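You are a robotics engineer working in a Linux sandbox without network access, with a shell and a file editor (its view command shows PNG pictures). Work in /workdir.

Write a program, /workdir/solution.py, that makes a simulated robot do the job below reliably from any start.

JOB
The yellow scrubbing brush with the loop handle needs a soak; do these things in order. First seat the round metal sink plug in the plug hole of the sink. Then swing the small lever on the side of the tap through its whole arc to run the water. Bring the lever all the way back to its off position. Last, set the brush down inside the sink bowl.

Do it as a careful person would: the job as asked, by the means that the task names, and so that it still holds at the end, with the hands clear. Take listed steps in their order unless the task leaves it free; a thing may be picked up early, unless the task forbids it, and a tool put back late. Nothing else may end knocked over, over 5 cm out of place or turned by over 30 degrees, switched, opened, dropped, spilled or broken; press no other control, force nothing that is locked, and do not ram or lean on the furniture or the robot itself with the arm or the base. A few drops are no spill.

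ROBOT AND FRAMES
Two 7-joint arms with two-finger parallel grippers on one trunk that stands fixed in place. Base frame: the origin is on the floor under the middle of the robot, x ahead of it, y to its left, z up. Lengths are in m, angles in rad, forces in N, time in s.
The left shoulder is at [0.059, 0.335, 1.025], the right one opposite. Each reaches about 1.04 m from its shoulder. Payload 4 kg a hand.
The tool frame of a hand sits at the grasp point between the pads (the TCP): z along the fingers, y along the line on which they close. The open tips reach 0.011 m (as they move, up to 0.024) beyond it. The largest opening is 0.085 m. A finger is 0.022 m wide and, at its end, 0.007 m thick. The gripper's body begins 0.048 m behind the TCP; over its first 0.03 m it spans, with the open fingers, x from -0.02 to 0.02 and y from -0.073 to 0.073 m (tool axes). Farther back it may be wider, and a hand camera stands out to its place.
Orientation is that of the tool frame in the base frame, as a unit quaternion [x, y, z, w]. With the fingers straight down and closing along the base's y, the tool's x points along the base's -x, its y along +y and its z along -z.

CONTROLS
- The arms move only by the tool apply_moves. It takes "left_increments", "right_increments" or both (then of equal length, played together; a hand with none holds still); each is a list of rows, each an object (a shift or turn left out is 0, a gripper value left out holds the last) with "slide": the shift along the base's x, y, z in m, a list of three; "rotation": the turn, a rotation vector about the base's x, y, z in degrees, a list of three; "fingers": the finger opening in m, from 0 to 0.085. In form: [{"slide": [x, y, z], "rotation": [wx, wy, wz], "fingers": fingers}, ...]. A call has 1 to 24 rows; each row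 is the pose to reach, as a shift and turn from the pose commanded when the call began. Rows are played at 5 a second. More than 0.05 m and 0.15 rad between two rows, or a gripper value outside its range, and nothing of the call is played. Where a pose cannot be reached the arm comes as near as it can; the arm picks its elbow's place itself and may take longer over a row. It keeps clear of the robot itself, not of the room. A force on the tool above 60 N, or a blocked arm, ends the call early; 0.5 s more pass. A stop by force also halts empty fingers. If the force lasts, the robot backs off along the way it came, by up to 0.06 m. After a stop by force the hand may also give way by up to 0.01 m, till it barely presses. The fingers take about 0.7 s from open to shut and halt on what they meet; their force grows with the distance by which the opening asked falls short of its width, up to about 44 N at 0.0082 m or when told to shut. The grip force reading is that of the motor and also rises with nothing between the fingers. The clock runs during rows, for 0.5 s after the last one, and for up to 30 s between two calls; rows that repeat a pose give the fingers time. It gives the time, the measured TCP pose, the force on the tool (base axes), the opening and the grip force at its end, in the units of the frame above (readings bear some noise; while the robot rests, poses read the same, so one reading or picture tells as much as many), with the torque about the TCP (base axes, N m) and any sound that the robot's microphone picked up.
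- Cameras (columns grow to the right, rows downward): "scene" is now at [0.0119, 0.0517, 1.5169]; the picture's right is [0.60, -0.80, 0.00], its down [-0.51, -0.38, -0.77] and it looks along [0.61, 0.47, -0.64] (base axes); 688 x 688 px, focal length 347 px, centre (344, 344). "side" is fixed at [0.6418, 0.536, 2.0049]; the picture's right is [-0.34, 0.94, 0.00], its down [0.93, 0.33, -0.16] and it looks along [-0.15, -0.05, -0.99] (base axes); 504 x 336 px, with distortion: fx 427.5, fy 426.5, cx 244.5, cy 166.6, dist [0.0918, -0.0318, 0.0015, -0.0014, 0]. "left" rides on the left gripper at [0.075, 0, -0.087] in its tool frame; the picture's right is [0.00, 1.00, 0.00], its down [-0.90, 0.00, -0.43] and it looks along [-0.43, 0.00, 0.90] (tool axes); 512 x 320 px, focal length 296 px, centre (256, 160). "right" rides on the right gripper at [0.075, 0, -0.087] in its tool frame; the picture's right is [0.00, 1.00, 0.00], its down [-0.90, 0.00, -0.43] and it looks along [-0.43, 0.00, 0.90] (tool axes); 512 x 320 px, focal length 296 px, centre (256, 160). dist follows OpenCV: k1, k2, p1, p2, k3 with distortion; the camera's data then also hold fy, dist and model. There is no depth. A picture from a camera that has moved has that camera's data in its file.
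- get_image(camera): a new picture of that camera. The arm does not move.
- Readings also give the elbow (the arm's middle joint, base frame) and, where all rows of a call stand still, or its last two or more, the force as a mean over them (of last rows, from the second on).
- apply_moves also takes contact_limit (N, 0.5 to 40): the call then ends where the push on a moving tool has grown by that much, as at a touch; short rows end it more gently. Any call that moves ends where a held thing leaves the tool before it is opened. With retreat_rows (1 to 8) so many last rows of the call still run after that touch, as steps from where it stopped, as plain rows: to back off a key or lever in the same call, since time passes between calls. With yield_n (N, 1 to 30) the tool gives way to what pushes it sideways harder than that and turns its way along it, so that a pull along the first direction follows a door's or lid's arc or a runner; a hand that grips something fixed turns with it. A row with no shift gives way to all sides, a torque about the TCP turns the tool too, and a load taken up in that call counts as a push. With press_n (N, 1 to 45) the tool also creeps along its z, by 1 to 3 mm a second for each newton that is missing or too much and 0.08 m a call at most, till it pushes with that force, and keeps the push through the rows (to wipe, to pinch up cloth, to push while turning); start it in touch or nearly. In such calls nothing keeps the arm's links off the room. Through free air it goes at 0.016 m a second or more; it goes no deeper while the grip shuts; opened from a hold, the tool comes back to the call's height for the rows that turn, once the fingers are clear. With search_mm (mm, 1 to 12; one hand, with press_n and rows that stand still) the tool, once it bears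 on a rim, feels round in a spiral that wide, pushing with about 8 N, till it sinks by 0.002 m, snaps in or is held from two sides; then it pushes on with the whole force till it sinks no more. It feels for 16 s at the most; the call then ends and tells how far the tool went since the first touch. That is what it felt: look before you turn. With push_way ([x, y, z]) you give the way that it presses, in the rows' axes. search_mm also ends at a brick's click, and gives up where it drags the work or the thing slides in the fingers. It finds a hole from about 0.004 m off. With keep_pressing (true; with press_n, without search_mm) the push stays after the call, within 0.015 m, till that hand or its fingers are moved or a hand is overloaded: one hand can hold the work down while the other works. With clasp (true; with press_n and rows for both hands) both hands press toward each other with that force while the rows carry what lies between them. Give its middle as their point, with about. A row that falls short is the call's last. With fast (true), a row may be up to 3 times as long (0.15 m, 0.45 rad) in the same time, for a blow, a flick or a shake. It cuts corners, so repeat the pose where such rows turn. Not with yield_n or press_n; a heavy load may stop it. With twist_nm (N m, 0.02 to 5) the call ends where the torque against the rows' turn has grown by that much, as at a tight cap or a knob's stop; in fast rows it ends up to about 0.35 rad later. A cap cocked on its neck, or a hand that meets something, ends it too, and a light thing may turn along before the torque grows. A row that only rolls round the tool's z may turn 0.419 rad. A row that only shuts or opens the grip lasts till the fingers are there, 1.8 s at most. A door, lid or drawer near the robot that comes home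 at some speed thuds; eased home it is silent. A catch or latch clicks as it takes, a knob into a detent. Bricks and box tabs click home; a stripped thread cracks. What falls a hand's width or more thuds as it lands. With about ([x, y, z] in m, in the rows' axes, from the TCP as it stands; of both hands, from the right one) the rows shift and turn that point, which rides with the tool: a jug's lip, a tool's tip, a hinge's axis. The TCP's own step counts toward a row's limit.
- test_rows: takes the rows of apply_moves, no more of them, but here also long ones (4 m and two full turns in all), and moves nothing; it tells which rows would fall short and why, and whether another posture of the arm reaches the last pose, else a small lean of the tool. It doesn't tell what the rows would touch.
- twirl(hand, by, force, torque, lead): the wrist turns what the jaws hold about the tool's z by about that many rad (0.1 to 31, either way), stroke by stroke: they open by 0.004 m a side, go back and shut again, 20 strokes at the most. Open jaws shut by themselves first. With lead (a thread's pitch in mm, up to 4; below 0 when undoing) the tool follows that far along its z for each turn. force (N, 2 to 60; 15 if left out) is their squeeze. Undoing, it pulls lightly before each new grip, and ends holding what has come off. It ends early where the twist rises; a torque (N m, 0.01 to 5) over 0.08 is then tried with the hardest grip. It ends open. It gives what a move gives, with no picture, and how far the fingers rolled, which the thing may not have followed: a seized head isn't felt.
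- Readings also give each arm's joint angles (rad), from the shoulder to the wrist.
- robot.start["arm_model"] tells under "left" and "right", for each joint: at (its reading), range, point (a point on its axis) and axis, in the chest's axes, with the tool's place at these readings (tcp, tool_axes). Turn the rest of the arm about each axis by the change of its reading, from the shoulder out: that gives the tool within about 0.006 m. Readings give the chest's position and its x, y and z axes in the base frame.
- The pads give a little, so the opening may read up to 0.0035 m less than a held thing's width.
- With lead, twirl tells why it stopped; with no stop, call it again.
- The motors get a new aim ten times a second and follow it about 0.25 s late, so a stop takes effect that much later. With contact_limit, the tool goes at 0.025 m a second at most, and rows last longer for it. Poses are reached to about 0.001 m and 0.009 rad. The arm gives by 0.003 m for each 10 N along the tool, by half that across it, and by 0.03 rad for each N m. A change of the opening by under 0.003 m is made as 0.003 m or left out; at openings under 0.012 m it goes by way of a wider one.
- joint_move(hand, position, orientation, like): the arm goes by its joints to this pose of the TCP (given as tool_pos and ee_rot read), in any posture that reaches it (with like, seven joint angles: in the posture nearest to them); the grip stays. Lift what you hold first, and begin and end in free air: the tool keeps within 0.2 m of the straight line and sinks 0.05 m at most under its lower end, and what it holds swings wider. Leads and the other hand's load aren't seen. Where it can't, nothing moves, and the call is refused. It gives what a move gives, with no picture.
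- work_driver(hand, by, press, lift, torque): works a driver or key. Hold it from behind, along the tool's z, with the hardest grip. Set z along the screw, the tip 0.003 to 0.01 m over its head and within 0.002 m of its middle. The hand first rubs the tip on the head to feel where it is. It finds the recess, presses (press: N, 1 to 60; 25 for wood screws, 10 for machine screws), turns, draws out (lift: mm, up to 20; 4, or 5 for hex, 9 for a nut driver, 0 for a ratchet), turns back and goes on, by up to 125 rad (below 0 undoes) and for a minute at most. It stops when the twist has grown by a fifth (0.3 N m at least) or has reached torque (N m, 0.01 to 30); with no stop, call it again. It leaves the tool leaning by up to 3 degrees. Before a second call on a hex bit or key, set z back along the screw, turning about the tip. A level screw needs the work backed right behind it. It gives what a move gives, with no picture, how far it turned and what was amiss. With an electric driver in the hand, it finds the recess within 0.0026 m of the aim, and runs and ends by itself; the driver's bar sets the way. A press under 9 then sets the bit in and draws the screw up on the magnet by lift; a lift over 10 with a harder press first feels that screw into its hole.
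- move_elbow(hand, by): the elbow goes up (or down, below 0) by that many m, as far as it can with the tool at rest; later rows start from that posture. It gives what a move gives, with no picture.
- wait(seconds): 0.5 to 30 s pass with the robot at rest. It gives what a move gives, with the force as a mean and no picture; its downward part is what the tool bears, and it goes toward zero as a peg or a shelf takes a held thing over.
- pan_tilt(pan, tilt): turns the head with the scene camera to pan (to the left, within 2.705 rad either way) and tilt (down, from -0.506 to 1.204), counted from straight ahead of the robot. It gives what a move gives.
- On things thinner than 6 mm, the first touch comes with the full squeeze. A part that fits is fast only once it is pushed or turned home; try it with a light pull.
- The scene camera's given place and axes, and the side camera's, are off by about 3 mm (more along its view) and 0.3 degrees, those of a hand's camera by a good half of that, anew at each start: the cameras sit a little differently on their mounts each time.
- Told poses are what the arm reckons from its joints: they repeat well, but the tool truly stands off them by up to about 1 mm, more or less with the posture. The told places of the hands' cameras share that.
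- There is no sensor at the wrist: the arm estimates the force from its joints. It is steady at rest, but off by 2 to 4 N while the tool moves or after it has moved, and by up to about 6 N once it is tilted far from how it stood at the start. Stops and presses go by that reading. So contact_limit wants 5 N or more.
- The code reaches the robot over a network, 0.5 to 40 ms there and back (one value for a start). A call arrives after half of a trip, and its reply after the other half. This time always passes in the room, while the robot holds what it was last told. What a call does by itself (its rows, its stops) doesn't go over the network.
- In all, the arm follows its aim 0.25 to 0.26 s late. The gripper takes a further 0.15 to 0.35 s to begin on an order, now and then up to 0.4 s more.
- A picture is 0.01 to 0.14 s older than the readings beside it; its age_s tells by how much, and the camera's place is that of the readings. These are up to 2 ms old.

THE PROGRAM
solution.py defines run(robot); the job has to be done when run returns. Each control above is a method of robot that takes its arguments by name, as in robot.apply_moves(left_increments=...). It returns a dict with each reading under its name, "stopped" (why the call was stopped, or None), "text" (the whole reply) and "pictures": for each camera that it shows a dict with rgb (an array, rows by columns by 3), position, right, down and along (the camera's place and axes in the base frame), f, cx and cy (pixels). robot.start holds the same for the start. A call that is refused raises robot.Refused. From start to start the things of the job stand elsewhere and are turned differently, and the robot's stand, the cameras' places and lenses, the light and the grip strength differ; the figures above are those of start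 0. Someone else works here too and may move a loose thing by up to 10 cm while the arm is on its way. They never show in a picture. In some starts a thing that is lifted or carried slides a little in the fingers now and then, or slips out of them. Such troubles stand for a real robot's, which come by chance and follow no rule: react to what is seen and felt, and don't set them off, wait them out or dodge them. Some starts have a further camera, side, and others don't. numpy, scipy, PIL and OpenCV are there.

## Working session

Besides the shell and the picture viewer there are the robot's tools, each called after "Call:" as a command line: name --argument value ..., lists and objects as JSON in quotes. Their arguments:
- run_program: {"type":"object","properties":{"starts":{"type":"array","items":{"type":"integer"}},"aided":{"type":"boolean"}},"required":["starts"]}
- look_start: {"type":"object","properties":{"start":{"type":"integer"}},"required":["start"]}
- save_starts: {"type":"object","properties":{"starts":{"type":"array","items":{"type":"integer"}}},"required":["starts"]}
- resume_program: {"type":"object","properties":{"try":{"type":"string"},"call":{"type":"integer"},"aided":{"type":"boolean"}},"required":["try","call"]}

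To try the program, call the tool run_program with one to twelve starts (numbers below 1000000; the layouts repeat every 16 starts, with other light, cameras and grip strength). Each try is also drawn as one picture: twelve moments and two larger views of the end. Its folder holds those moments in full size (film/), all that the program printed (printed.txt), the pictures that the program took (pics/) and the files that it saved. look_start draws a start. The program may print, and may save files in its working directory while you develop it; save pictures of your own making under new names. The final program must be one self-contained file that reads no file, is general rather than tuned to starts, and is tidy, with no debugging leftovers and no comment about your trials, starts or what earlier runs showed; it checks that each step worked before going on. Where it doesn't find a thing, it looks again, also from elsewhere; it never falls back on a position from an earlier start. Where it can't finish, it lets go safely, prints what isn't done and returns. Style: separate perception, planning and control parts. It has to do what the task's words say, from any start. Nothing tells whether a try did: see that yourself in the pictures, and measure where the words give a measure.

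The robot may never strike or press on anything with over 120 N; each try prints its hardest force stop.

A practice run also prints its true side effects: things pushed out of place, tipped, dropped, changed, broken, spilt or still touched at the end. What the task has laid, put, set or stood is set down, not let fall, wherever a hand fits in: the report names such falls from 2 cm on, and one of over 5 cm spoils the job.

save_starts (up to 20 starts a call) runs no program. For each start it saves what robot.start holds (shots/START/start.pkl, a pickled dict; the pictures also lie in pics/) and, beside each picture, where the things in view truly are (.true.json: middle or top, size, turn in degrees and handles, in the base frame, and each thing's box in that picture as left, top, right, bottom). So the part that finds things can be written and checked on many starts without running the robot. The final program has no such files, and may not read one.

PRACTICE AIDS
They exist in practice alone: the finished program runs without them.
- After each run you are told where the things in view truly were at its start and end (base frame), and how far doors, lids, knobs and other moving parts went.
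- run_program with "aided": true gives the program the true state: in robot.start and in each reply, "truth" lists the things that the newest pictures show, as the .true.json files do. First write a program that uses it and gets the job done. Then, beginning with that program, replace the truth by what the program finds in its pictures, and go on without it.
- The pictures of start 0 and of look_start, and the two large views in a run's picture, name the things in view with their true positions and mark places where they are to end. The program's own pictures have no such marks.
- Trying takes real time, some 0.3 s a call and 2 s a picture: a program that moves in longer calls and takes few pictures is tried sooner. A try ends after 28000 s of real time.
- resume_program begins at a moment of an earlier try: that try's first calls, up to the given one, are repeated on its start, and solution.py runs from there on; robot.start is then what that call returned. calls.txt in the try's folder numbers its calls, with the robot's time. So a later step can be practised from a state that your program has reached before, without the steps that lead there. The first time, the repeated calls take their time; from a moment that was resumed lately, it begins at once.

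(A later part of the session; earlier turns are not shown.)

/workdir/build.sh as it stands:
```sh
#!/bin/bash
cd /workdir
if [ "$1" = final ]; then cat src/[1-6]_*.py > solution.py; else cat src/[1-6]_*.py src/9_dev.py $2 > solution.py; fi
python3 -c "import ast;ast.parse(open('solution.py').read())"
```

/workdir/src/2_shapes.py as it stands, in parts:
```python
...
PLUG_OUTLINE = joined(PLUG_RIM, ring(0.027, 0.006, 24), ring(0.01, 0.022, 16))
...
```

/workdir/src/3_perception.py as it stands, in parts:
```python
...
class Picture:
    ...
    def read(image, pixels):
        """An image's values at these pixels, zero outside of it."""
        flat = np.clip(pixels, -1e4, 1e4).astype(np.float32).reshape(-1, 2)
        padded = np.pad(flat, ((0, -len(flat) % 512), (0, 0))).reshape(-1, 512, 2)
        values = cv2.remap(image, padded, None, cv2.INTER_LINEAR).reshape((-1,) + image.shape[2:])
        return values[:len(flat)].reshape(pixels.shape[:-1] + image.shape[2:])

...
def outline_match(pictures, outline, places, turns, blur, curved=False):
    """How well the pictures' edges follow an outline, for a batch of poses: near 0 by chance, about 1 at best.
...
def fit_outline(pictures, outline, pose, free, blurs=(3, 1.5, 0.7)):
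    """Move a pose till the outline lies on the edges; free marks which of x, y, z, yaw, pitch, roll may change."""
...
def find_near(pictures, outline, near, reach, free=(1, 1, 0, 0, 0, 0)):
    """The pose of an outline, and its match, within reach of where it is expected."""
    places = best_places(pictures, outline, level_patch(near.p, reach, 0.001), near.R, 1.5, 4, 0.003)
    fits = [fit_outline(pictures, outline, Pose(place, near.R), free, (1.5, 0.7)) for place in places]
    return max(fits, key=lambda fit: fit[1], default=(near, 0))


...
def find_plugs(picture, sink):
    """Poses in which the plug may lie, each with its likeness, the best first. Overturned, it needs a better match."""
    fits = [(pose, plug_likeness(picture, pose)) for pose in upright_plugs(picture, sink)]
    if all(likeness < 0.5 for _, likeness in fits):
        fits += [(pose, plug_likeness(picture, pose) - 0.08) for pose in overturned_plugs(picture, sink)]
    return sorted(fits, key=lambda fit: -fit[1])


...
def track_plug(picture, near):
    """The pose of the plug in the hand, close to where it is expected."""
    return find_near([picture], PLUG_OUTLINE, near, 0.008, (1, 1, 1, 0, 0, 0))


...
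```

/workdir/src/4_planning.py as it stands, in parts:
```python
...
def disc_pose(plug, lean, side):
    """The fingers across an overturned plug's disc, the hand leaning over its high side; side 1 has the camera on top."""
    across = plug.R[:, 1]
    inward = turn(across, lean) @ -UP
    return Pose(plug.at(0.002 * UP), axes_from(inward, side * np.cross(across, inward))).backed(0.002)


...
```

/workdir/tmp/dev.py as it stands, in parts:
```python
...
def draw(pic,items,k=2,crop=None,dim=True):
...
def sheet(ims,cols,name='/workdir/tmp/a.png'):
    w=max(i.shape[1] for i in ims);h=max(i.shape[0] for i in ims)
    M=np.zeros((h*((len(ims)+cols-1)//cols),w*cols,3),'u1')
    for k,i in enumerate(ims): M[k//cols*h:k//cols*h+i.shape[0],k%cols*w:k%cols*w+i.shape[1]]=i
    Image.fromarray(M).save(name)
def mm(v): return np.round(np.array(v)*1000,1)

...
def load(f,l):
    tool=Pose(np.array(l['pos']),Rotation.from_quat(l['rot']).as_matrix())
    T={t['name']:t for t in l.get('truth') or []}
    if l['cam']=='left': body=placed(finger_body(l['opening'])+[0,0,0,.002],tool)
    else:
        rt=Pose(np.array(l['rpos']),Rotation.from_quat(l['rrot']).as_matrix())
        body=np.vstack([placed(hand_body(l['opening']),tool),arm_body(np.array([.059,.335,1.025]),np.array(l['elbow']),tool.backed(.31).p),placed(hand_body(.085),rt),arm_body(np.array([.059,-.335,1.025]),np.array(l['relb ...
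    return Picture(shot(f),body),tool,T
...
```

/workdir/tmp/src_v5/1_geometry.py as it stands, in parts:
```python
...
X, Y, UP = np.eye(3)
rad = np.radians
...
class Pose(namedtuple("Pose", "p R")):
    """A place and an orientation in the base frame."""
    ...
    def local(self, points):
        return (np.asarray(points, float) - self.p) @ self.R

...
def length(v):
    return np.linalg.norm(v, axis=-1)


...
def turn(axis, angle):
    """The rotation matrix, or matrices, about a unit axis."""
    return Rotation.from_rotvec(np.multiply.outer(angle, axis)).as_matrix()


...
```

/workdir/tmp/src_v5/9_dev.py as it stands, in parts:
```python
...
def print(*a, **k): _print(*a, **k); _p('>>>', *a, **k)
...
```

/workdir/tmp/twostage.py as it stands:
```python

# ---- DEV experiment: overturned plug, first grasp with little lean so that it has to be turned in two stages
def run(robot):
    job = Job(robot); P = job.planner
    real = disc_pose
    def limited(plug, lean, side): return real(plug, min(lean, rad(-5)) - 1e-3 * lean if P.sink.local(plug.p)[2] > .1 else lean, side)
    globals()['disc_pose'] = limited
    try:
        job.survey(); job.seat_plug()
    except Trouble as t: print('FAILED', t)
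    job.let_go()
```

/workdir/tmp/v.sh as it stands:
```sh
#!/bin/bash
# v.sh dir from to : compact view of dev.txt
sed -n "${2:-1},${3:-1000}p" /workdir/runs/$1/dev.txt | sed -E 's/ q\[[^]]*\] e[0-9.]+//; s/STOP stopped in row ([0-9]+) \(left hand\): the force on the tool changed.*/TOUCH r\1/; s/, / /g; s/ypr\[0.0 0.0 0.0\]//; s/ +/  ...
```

```bash
cd /workdir; tmp/v.sh 033_start218 1 400 230 | grep -v "find_drain.*m=0.00" | sed -n 20,200p
```

```text
 [18] t68.8 feel<approach_disc<pick_up [0.6219 0.4027 0.9389] F[-1.8 2.0 0.0] op0.0852 
 [19] t70.6 grip<pick_up<seat_plug [0.6219 0.4027 0.939] F[-1.7 2.0 0.1] op0.0657 
 [20] t71.9 pick_up [0.6214 0.4031 0.989] F[-0.8 2.9 -0.6] op0.0657 
 [21] t76.8 travel<go<carry [0.3862 0.6014 0.9896] F[-1.8 0.0 1.1] op0.0657 
 [22] t80.3 travel<go<carry [0.3641 0.8544 0.8094] F[0.5 0.5 0.3] op0.0657 
 [23] t84.0 feel<set_down<put_plug [0.3639 0.8536 0.773] F[-1.4 0.5 1.2] op0.0657 TOUCH r16
 [24] t85.1 nudge<press_down<set_down<put_plug [0.3641 0.854 0.773] F[-2.9 -1.7 10.0] op0.0657 
 [25] t86.0 nudge<press_down<set_down<put_plug [0.3642 0.854 0.773] F[-1.0 1.0 1.7] op0.0657 
 [26] t87.1 release<set_down<put_plug [0.3642 0.854 0.773] F[-1.2 0.7 1.1] op0.0852 
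 [27] t88.2 set_down<put_plug [0.3616 0.858 0.8328] F[-1.4 0.8 0.9] op0.0852 
>>> Trying the plug again; over the bowl it was upside down and had to be turned.
 [28] t89.3 seat_plug [0.3603 0.8606 0.8629] F[-0.5 0.9 0.8] op0.0852 
 [29] t91.2 travel<go<search [0.3 0.8923 0.9619] F[-2.2 0.7 -1.3] op0.0852 
 [31] pic 6 left search<pick_up<seat_plug
 = find_drain [0.3972 0.7653 0.7416] ypr[-45.0 0.0 0.0] m=0.76 ERR [-0.8 -0.7 1.6] yaw -45.0 tilt None (0.1s)
 find_plugs others [0.64 0.64 0.64 0.64] = find_plugs [0.362 0.8614 0.7684] ypr[111.0 41.0 180.0] m=0.64 ERR [-1.8 0.2 1.2] yaw -6.0 tilt 140 (5.2s)
 [32] t102.2 travel<go<approach_disc [0.3787 0.8183 0.8029] F[0.5 1.4 0.3] op0.0852 
 [33] t104.9 feel<approach_disc<pick_up [0.3627 0.8584 0.7678] F[0.2 1.1 0.5] op0.0852 
 [34] t106.9 grip<pick_up<seat_plug [0.3632 0.8573 0.7681] F[0.3 1.3 0.7] op0.0676 
 [35] t108.2 pick_up [0.3632 0.8573 0.8182] F[-0.3 0.0 -1.2] op0.0676 
 [36] t113.7 travel<go<carry [0.3519 0.7121 0.9682] F[-1.0 1.5 0.7] op0.0672 
 [37] t118.3 travel<go<carry [0.4894 0.7271 0.8143] F[-1.0 1.9 0.0] op0.0672 
 [38] t122.5 feel<set_down<put_plug [0.4892 0.7275 0.7706] F[-2.2 2.5 -0.7] op0.0672 TOUCH r18
 [39] t123.6 nudge<press_down<set_down<put_plug [0.4891 0.7276 0.7704] F[-4.7 0.6 8.4] op0.0672 
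 [40] t125.2 nudge<press_down<set_down<put_plug [0.4892 0.7272 0.7705] F[-3.6 2.6 1.4] op0.0672 
 [41] t126.3 release<set_down<put_plug [0.4895 0.7268 0.7691] F[-1.2 3.0 -0.2] op0.0852 
 [42] t127.5 set_down<put_plug [0.4569 0.7353 0.8195] F[-0.4 0.5 -0.3] op0.0852 
>>> Trying the plug again; over the bowl it was upside down and had to be turned.
 [43] t128.3 seat_plug [0.4404 0.7396 0.8434] F[-1.4 2.5 -1.1] op0.0852 
 [44] t130.5 travel<go<search [0.3687 0.8233 0.935] F[-0.3 0.1 1.3] op0.0852 
 [46] pic 7 left search<pick_up<seat_plug
 = find_drain [0.3971 0.7659 0.7416] ypr[-45.0 0.0 0.0] m=0.89 ERR [-0.9 -0.1 1.6] yaw -45.0 tilt None (0.1s)
 find_plugs others [0.24 0.24 0.23 0.22] = find_plugs [0.4733 0.7309 0.7416] m=0.40 ERR [0.3 -1.1 2.1] yaw 117.0 tilt 0 (3.6s)
 [47] t135.8 travel<go<search [0.3842 0.8189 0.9338] F[-1.9 2.1 0.3] op0.0852 
 [49] pic 8 left search<pick_up<seat_plug
 = find_drain [0.3971 0.7659 0.7416] ypr[-45.0 0.0 0.0] m=0.93 ERR [-0.9 -0.1 1.6] yaw -45.0 tilt None (0.1s)
 find_plugs others [0.26 0.26 0.26 0.26] = find_plugs [0.4731 0.7307 0.7416] m=0.47 ERR [0.1 -1.3 2.1] yaw 117.0 tilt 0 (3.5s)
 [50] t143.7 travel<go<approach [0.3813 0.7314 0.8708] F[-0.7 2.2 0.4] op0.0852 
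 [52] pic 9 left approach<pick_up<seat_plug
 = find_drain [0.3962 0.7641 0.7416] ypr[-45.0 0.0 0.0] m=1.04 ERR [-1.8 -1.9 1.6] yaw -45.0 tilt None (0.1s)
 find_plugs others [0.65 0.22 0.18 0.18] = find_plugs [0.4728 0.7302 0.7416] m=0.65 ERR [-0.2 -1.8 2.1] yaw 117.0 tilt 0 (0.3s)
 [53] t146.7 approach<pick_up [0.437 0.7303 0.8239] F[-0.9 1.7 0.1] op0.0452 
 [55] pic 10 left approach<pick_up<seat_plug
 = find_drain [0.396 0.7637 0.7416] ypr[-45.0 0.0 0.0] m=0.96 ERR [-2.0 -2.3 1.6] yaw -45.0 tilt None (0.1s)
 find_plugs others [0.25 0.25 0.25 0.25] = find_plugs [0.4725 0.7298 0.7416] m=0.57 ERR [-0.5 -2.2 2.1] yaw 117.0 tilt 0 (0.3s)
 [56] t149.5 approach<pick_up [0.4378 0.7294 0.8238] F[-0.9 2.3 -0.1] op0.0452 
 [57] t150.2 approach<pick_up [0.437 0.7304 0.8241] F[-0.5 1.8 -0.3] op0.0452 
 [58] t152.9 feel<approach<pick_up [0.4647 0.73 0.7765] F[-1.5 2.3 -0.7] op0.0452 
 [60] pic 11 left still_there<approach<pick_up
 [61] t155.1 grip<pick_up<seat_plug [0.4644 0.7303 0.7771] F[-1.4 1.2 0.5] op0.0208 
 [62] t156.4 pick_up [0.4649 0.7303 0.8271] F[-1.8 2.0 -0.1] op0.0208 
 [63] t157.9 travel<go<carry [0.3637 0.7648 0.8847] F[-1.8 0.6 0.3] op0.0208 
 [65] pic 12 left put_plug<seat_plug
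 = find_drain [0.396 0.7646 0.7416] ypr[-45.0 0.0 0.0] m=0.97 ERR [-2.0 -1.4 1.6] yaw -45.0 tilt None (0.1s)
 = track_plug [0.3773 0.7619 0.841] ypr[1.4 0.0 -0.2] m=0.46 ERR [5.3 -3.0 -6.5] yaw 118.0 tilt 0 (0.1s)
 [66] t160.2 lower_plug<put_plug [0.3826 0.7675 0.8347] F[-2.1 3.5 -0.9] op0.0208 
 [68] pic 13 left put_plug<seat_plug
 = track_plug [0.3962 0.7667 0.7922] ypr[1.3 0.0 -0.4] m=0.38 ERR [5.2 -0.3 -6.3] yaw 118.0 tilt 1 (0.1s)
 [69] t162.2 lower_plug<put_plug [0.382 0.7651 0.7983] F[-0.7 1.5 -1.6] op0.0208 
 [70] t162.9 nudge<put_plug<seat_plug [0.3821 0.7651 0.7981] F[-0.8 1.4 -1.6] op0.0208 
 [71] t167.0 feel<put_plug<seat_plug [0.3826 0.7658 0.7774] F[-0.9 1.3 0.2] op0.0208 TOUCH r18
 [72] t169.2 nudge<press_down<press_plug_home<put_plug [0.3827 0.7657 0.7759] F[-5.1 -4.0 23.0] op0.0208 
 [73] t170.8 nudge<press_down<press_plug_home<put_plug [0.3833 0.7657 0.7731] F[-6.7 -6.8 37.2] op0.0204 
 [74] t171.8 nudge<press_down<press_plug_home<put_plug [0.3833 0.7657 0.7731] F[-7.6 -8.0 42.7] op0.0204 
 [75] t173.3 nudge<press_down<press_plug_home<put_plug [0.3836 0.766 0.7734] F[-0.6 0.2 2.6] op0.0204 
 [76] t174.2 nudge<resists_pull<press_plug_home<put_plug [0.3828 0.7654 0.7765] F[0.1 1.7 -1.4] op0.0204 
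 [77] t175.1 nudge<resists_pull<press_plug_home<put_plug [0.3827 0.7652 0.7735] F[0.9 1.2 1.0] op0.0204 
 [78] t177.2 nudge<press_down<press_plug_home<put_plug [0.3826 0.765 0.7732] F[-4.1 -4.3 25.5] op0.0204 
 [79] t179.1 nudge<press_down<press_plug_home<put_plug [0.3825 0.765 0.7731] F[-9.0 -10.1 50.9] op0.0204 
 [80] t180.8 nudge<press_down<press_plug_home<put_plug [0.3827 0.7654 0.7735] F[0.4 1.1 1.1] op0.0204 
 [81] t181.7 nudge<resists_pull<press_plug_home<put_plug [0.3825 0.7654 0.7766] F[0.1 1.1 -0.6] op0.0204 
 [82] t182.6 nudge<resists_pull<press_plug_home<put_plug [0.3827 0.7655 0.7736] F[-0.9 0.3 1.5] op0.0204 
 [83] t184.7 nudge<press_down<press_plug_home<put_plug [0.3826 0.7655 0.7732] F[-6.3 -4.8 26.7] op0.0204 
 [84] t186.6 nudge<press_down<press_plug_home<put_plug [0.3825 0.7655 0.773] F[-9.9 -8.8 50.5] op0.0204 
 [85] t188.3 nudge<press_down<press_plug_home<put_plug [0.3826 0.7659 0.7735] F[-1.2 1.9 1.9] op0.0204 
 [86] t189.6 release<put_plug<seat_plug [0.3825 0.766 0.7723] F[-1.4 2.0 1.0] op0.0449 
 [87] t190.9 put_plug [0.3517 0.7663 0.8241] F[-0.4 3.2 -1.0] op0.0449 
 [89] pic 14 left put_plug<seat_plug
 = find_drain [0.395 0.7644 0.7416] ypr[-45.0 0.0 0.0] m=0.54 ERR [-3.0 -1.6 1.6] yaw -45.0 tilt None (0.0s)
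>>> The plug is pressed in 7.6 mm off centre and gives under a light pull.
>>> Trying the plug again; over the bowl it does not sit true.
 [90] t193.2 seat_plug [0.3366 0.7664 0.8506] F[-0.8 1.0 0.9] op0.0449 
 [91] t194.9 travel<go<approach [0.3309 0.7509 0.8923] F[-0.5 2.3 0.2] op0.0848 
 [93] pic 15 left approach<pick_up<seat_plug
 = find_drain [0.3964 0.7639 0.7416] ypr[-45.0 0.0 0.0] m=0.65 ERR [-1.6 -2.1 1.6] yaw -45.0 tilt None (0.1s)
 find_plugs others [0.51 0.51 0.51 0.29] = find_plugs [0.3882 0.7687 0.7416] m=0.51 ERR [-0.8 -2.3 2.1] yaw 117.0 tilt 0 (0.3s)
 [94] t197.7 approach<pick_up [0.3707 0.7634 0.831] F[-0.2 0.4 -1.1] op0.0449 
 [96] pic 16 left approach<pick_up<seat_plug
 = find_drain [0.3978 0.7644 0.7416] ypr[-45.0 0.0 0.0] m=0.67 ERR [-0.2 -1.6 1.6] yaw -45.0 tilt None (0.1s)
 find_plugs others [0.51 0.39 0.26 0.22] = find_plugs [0.3883 0.769 0.7416] m=0.51 ERR [-0.7 -2.0 2.1] yaw 117.0 tilt 0 (0.3s)
 [97] t199.7 approach<pick_up [0.3708 0.7635 0.8312] F[-0.2 0.4 -1.2] op0.0449 
 [98] t202.4 feel<approach<pick_up [0.3846 0.7686 0.7784] F[-1.0 0.5 -0.4] op0.0449 
 [100] pic 17 left still_there<approach<pick_up
 [101] t205.5 grip<pick_up<seat_plug [0.3845 0.7683 0.7784] F[-1.1 0.5 -0.3] op0.0208 
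 [102] t206.8 pick_up [0.3845 0.7679 0.8283] F[-0.6 1.2 -0.8] op0.0208 
 [103] t207.9 travel<go<carry [0.4024 0.7663 0.8885] F[-1.1 2.7 0.2] op0.0208 
 [105] pic 18 left put_plug<seat_plug
 = find_drain [0.397 0.7638 0.7416] ypr[-45.0 0.0 0.0] m=0.98 ERR [-1.0 -2.2 1.6] yaw -45.0 tilt None (0.1s)
 = track_plug [0.4065 0.7663 0.8502] ypr[2.5 -0.2 -0.1] m=0.75 ERR [-0.6 -1.7 0.7] yaw 119.0 tilt 0 (0.1s)
 [106] t210.2 lower_plug<put_plug [0.3945 0.7612 0.8289] F[-1.4 1.7 0.5] op0.0208 
 [108] pic 19 left put_plug<seat_plug
 = track_plug [0.399 0.7615 0.7916] ypr[2.5 -0.2 -0.1] m=0.67 ERR [-1.0 -1.5 1.1] yaw 119.0 tilt 0 (0.1s)
 [109] t212.2 lower_plug<put_plug [0.3945 0.7613 0.7929] F[-2.1 1.8 -1.9] op0.0208 
 [110] t212.9 nudge<put_plug<seat_plug [0.3947 0.7614 0.7932] F[-2.0 1.8 -1.8] op0.0208 
 [111] t216.1 feel<put_plug<seat_plug [0.3952 0.7629 0.7786] F[-0.7 3.0 -1.9] op0.0208 TOUCH r14
 [112] t218.2 nudge<press_down<press_plug_home<put_plug [0.3953 0.7628 0.7775] F[-4.8 -2.7 19.0] op0.0204 
 [113] t220.1 nudge<press_down<press_plug_home<put_plug [0.3963 0.7633 0.7729] F[-7.5 -6.3 31.1] op0.0204 
 [114] t221.2 nudge<press_down<press_plug_home<put_plug [0.3963 0.7633 0.7729] F[-9.2 -8.7 39.6] op0.0204 
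 [115] t222.9 nudge<press_down<press_plug_home<put_plug [0.3963 0.7632 0.7732] F[-0.7 3.1 -3.1] op0.0204 
 [116] t223.8 nudge<resists_pull<press_plug_home<put_plug [0.3953 0.7623 0.7742] F[-2.1 1.4 -7.6] op0.0204 
 [117] t224.7 nudge<resists_pull<press_plug_home<put_plug [0.3959 0.7628 0.7754] F[-1.3 0.9 0.8] op0.0204 
 [118] t226.8 nudge<press_down<press_plug_home<put_plug [0.3959 0.7632 0.773] F[-4.7 -4.9 20.7] op0.0204 
 [119] t228.8 nudge<press_down<press_plug_home<put_plug [0.3958 0.7632 0.773] F[-9.9 -11.8 42.9] op0.0204 
 [120] t230.4 nudge<press_down<press_plug_home<put_plug [0.3957 0.7632 0.7732] F[0.8 2.2 -2.3] op0.0204 
 [121] t231.6 release<put_plug<seat_plug [0.3954 0.7629 0.7739] F[-1.4 1.1 -0.8] op0.0449 
 [122] t232.7 put_plug [0.3806 0.7579 0.8324] F[0.2 1.2 -0.8] op0.0449 
 [124] pic 20 left put_plug<seat_plug
 = find_drain [0.3966 0.7637 0.7416] ypr[-45.0 0.0 0.0] m=0.55 ERR [-1.4 -2.3 1.6] yaw -45.0 tilt None (0.1s)
>>> The plug is pressed in 1.7 mm off centre and holds under a light pull.
 [125] t236.6 travel<go<step_aside [0.1053 0.6771 1.2258] F[-1.9 1.5 0.3] op0.0848 
```

View /workdir/runs/033_start218/film.png

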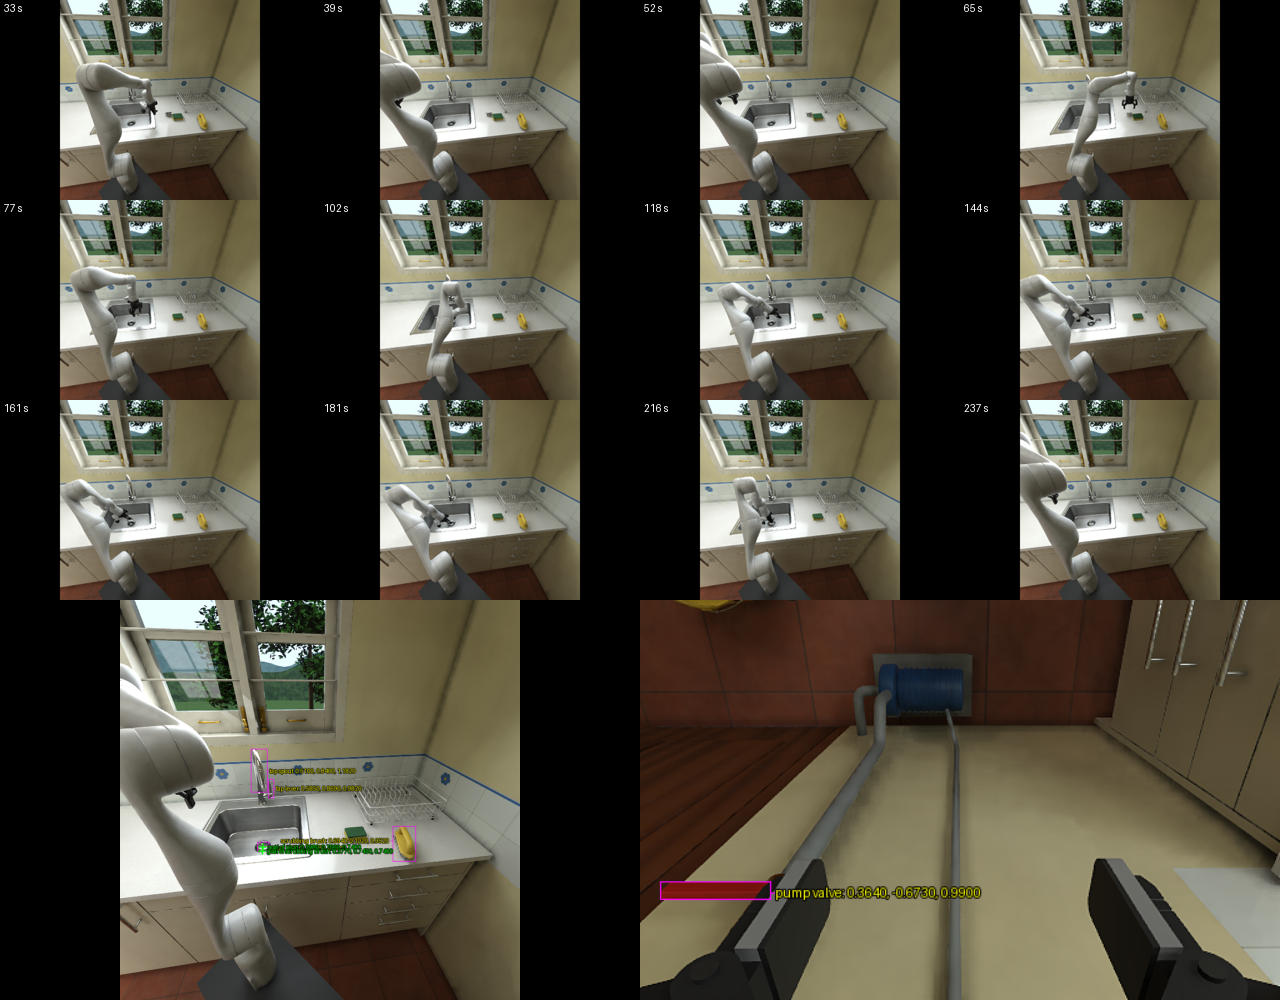

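```bash
cd /workdir && cat > tmp/t40.py <<'EOF'
exec(open('/workdir/tmp/dev.py').read())
d='/workdir/runs/033_start218'
L=json.load(open(d+'/log.json')); fs=sorted(f for f in glob.glob(d+'/pics/*.png') if not os.path.basename(f).startswith('000_'))
print(len(L),len(fs)); fs=fs[-len(L):]
ims=[]
for i in (11,12,17,18):
    pic,tool,T=load(fs[i],L[i]); c=np.array(T['plug']['centre'])-[0,0,.0135]
    true=Pose(c,np.eye(3)); p,m=track_plug(pic,true)
    print(i+1,L[i]['who'],mm(p.p-c),round(m,2),'at truth',outline_match([pic],PLUG_OUTLINE,c[None],np.eye(3),.7), 'in tool',mm(tool.local(c)))
    ims.append(draw(pic,[(PLUG_OUTLINE,true,(0,255,0)),(PLUG_OUTLINE,p,(255,0,0))],k=2,crop=(106,110,406,320)))
sheet(ims,2)
EOF
python3 tmp/t40.py
```

```text
20 20
12 put_plug<seat_plug [ 0.7 -2.1  0.8] 0.45 at truth [0.12925862] in tool [11.8  0.8 35.9]
13 put_plug<seat_plug [-1.6 -1.3  1.1] 0.56 at truth [0.2987348] in tool [11.1  0.2 35.9]
18 put_plug<seat_plug [-1.1 -1.8  1.6] 0.76 at truth [0.2866218] in tool [ 5.   0.4 38.5]
19 put_plug<seat_plug [-1.2 -1.7  1.9] 0.72 at truth [0.30105598] in tool [ 4.7  0.1 38.9]
```

View /workdir/tmp/a.png

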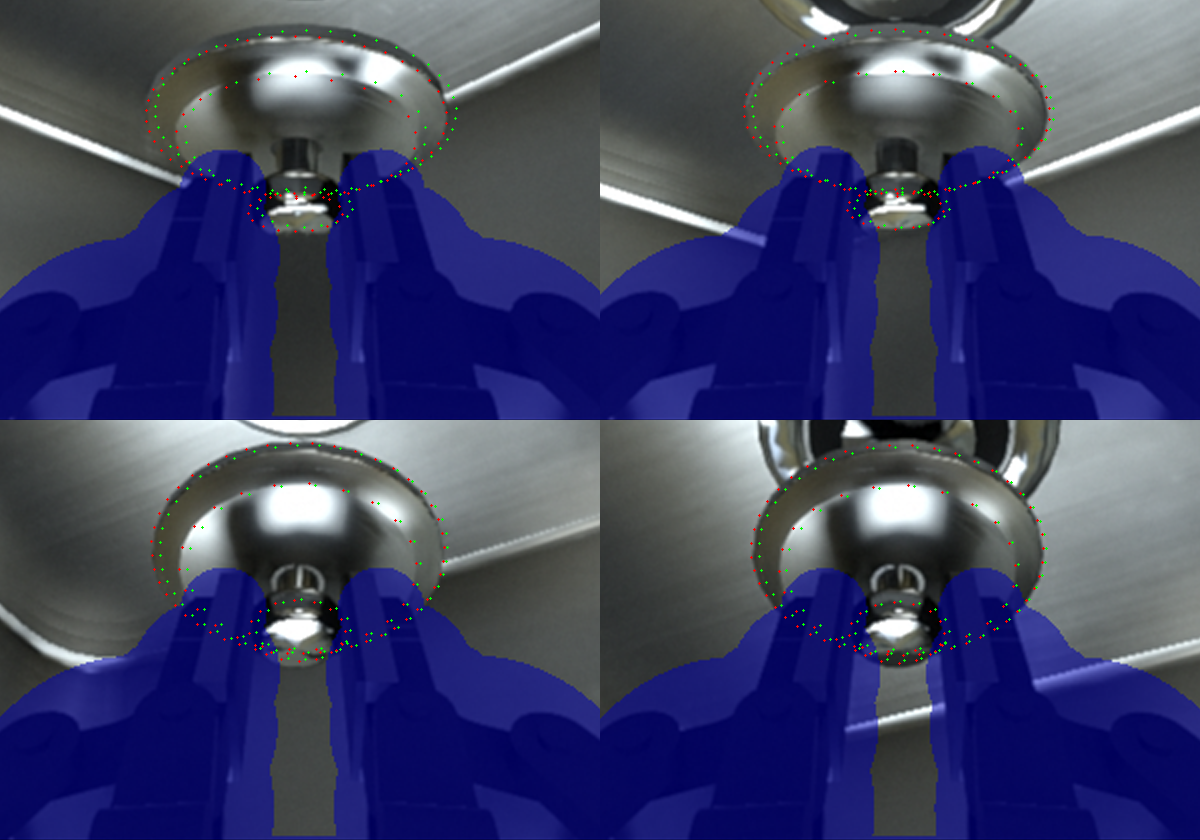

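```bash
cd /workdir && cat > tmp/t41.py <<'EOF'
exec(open('/workdir/tmp/dev.py').read())
from multiprocessing import Pool
free=(1,1,1,0,0,0)
def new(picture,near,k):
    fits=[fit_outline([picture],PLUG_OUTLINE,near,free,(1.5,.7)),find_near([picture],PLUG_OUTLINE,near,.008,free)]
    return max(fits,key=lambda f:f[1]-k*length(f[0].p-near.p))
def one(d):
    out=[]
    try: L=json.load(open(d+'/log.json'))
    except Exception: return out
    fs=sorted(f for f in glob.glob(d+'/pics/*.png') if not os.path.basename(f).startswith('000_'))[-len(L):]
    if len(fs)!=len(L): return out
    rng=np.random.default_rng(0)
    for f,l in zip(fs,L):
        if not l['who'].startswith('put_plug') or l['opening']>.03 or not l.get('truth'): continue
        pic,tool,T=load(f,l)
        if 'plug' not in T: continue
        c=np.array(T['plug']['centre'])-[0,0,.0135]
        tilt=np.degrees(np.arccos(-tool.R[2,2]))
        for t in range(5):
            near=Pose(c+rng.normal(0,.0013,3)+[0,0,.001],np.eye(3))
            e=[length((p.p-c)[:2]) for p,_ in (track_plug(pic,near),new(pic,near,10),new(pic,near,20),new(pic,near,40))]
            out.append((os.path.basename(d),round(tilt),T['plug']['tilt'],*e))
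    return out
ds=[d for d in sorted(glob.glob('/workdir/runs/0*')) if int(os.path.basename(d)[:3])>=15]
with Pool(os.cpu_count()) as p: R=[r for o in p.map(one,ds) for r in o]
E=np.array([r[3:] for r in R])*1000; tl=np.array([r[1] for r in R])
print(len(R))
for t in sorted(set(tl)):
    e=E[tl==t]; print(t,len(e),'mean',e.mean(0).round(2),'max',e.max(0).round(1),'>3.5',(e>3.5).sum(0))
EOF
nproc; time python3 tmp/t41.py
```

```text
2
310
14 10 mean [2.   1.99 1.99 1.99] max [2.4 2.4 2.4 2.4] >3.5 [0 0 0 0]
15 270 mean [2.47 2.46 2.46 2.46] max [5.2 5.2 5.2 5.2] >3.5 [60 60 60 60]
22 20 mean [3.71 3.62 3.62 3.68] max [6.  5.8 5.8 6.4] >3.5 [10 10 10 10]
30 10 mean [2.57 2.16 2.08 2.08] max [6.3 2.3 2.3 2.3] >3.5 [1 0 0 0]
real	1m6.544s
user	1m57.250s
sys	0m0.431s
```

```bash
cd /workdir && python3 - <<'EOF'
import re
def sub(f,a,b):
    s=open(f).read(); assert s.count(a)==1,(f,a,s.count(a)); open(f,'w').write(s.replace(a,b))
sub('src/3_perception.py','''    """The pose of the plug in the hand, close to where it is expected."""
    return find_near([picture], PLUG_OUTLINE, near, 0.008, (1, 1, 1, 0, 0, 0))
''','''    """The pose of the plug in the hand, and its match. Of two like fits, the one nearer to the expected place wins."""
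    free = (1, 1, 1, 0, 0, 0)
    fits = [fit_outline([picture], PLUG_OUTLINE, near, free, (1.5, 0.7)),
            find_near([picture], PLUG_OUTLINE, near, 0.008, free)]
    return max(fits, key=lambda fit: fit[1] - 20 * length(fit[0].p - near.p))
''')
sub('src/4_planning.py','''    """The fingers across an overturned plug's disc, the hand leaning over its high side; side 1 has the camera on top."""
''','''    """Fingers across an overturned plug's disc, the hand leaning over its high side; side 1 has the camera on top."""
''')
EOF
./build.sh final; awk 'length>120{print FILENAME":"FNR": "length}' solution.py; python3 -m pyflakes solution.py 2>&1 | head; wc -l solution.py
python3 - <<'EOF'
import ast,re
s=open('/workdir/solution.py').read(); t=ast.parse(s)
names=set()
for n in ast.walk(t):
    if isinstance(n,(ast.FunctionDef,ast.ClassDef)): names.add(n.name)
for n in t.body:
    if isinstance(n,ast.Assign):
        for x in ast.walk(n):
            if isinstance(x,ast.Name) and isinstance(x.ctx,ast.Store): names.add(x.id)
print([n for n in sorted(names) if len(re.findall(r'\b'+n+r'\b',s))<2])
EOF
```

```text
python3.13: No module named pyflakes
1590 solution.py
[]
```

```bash
cd /workdir && cat > tmp/t42.py <<'EOF'
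exec(open('/workdir/tmp/dev.py').read())
from multiprocessing import Pool
def one(d):
    try: L=json.load(open(d+'/log.json'))
    except Exception: return None
    fs=sorted(f for f in glob.glob(d+'/pics/*.png') if not os.path.basename(f).startswith('000_'))
    if len(fs)!=len(L) or L[0]['cam']!='scene' or not L[0].get('truth'): return None
    pic,tool,T=load(fs[0],L[0])
    if 'plug' not in T or 'kitchen sink plug hole' not in T: return None
    sink=Pose(np.array(T['kitchen sink plug hole']['top']),turn(UP,rad(-45)))
    fits=find_plugs(pic,sink); c=np.array(T['plug']['centre'])
    good=[m for p,m in fits if length((p.p-c)[:2])<.04]; bad=[m for p,m in fits if length((p.p-c)[:2])>=.04]
    return os.path.basename(d),round(max(good,default=0),2),round(max(bad,default=0),2)
ds=[d for d in sorted(glob.glob('/workdir/runs/0*')) if int(os.path.basename(d)[:3])>=8]
with Pool(2) as p: R=[r for r in p.map(one,ds) if r]
for r in R: print(r)
EOF
time python3 tmp/t42.py
```

```text
('008_start1', np.float64(0.4), np.float64(0.24))
('008_start2', np.float64(0.6), np.float64(0.23))
('008_start3', np.float64(0.47), np.float64(0.27))
('008_start4', np.float64(0.48), np.float64(0.27))
('008_start5', np.float64(0.52), np.float64(0.24))
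('008_start6', np.float64(0.57), np.float64(0.27))
('009_start10', np.float64(0.52), np.float64(0.27))
('009_start11', np.float64(0.56), np.float64(0.26))
('009_start12', np.float64(0.51), np.float64(0.26))
('009_start7', np.float64(0.57), np.float64(0.25))
('009_start8', np.float64(0.54), np.float64(0.24))
('009_start9', np.float64(0.54), np.float64(0.28))
('010_start13', np.float64(0.51), np.float64(0.28))
('010_start14', np.float64(0.48), np.float64(0.26))
('010_start15', np.float64(0.42), np.float64(0.28))
('011_start10', np.float64(0.52), np.float64(0.27))
('011_start3', np.float64(0.47), np.float64(0.27))
('011_start5', np.float64(0.52), np.float64(0.24))
('011_start6', np.float64(0.57), np.float64(0.27))
('011_start8', np.float64(0.54), np.float64(0.24))
('011_start9', np.float64(0.54), np.float64(0.27))
('013_start11', np.float64(0.55), np.float64(0.26))
('013_start5', np.float64(0.52), np.float64(0.24))
('013_start7', np.float64(0.57), np.float64(0.25))
('013_start8', np.float64(0.54), np.float64(0.24))
('015_start113', np.float64(0.34), np.float64(0.23))
('015_start115', np.float64(0.56), np.float64(0.24))
('016_start113', np.float64(0.35), np.float64(0.23))
('016_start114', np.float64(0.51), np.float64(0.41))
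('016_start115', np.float64(0.55), np.float64(0.25))
('016_start116', np.float64(0.51), np.float64(0.28))
('017_start115', np.float64(0.55), np.float64(0.25))
('017_start116', np.float64(0.51), np.float64(0.29))
('017_start119', np.float64(0.52), np.float64(0.27))
('017_start9', np.float64(0.54), np.float64(0.28))
('019_start201', np.float64(0.51), np.float64(0.29))
('023_start202', np.float64(0.47), np.float64(0.26))
('023_start207', np.float64(0.54), np.float64(0.28))
('023_start214', np.float64(0.55), np.float64(0.27))
('023_start215', np.float64(0.51), np.float64(0.29))
('028_start218', np.float64(0.54), np.float64(0.3))
('028_start226', np.float64(0.54), np.float64(0.22))
('028_start229', np.float64(0.48), np.float64(0.23))
('029_start216', np.float64(0.5), np.float64(0.25))
('029_start218', np.float64(0.54), np.float64(0.3))
('029_start221', np.float64(0.5), np.float64(0.28))
('029_start229', np.float64(0.48), np.float64(0.23))
('030_start216', np.float64(0.5), np.float64(0.24))
('030_start218', np.float64(0.54), np.float64(0.3))
('030_start226', np.float64(0.54), np.float64(0.22))
('030_start229', np.float64(0.48), np.float64(0.23))
('031_start218', np.float64(0.34), np.float64(0.25))
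('032_start1', np.float64(0.39), np.float64(0.25))
('032_start12', np.float64(0.51), np.float64(0.25))
('032_start3', np.float64(0.47), np.float64(0.28))
('032_start5', np.float64(0.52), np.float64(0.24))
('032_start8', np.float64(0.53), np.float64(0.26))
('033_start218', np.float64(0.34), np.float64(0.25))
real	0m29.986s
user	0m54.720s
sys	0m1.057s
```

```bash
cd /workdir && ./build.sh final && cp solution.py tmp/final_v6.py && grep -c "DEV" solution.py
```

```text
0
```

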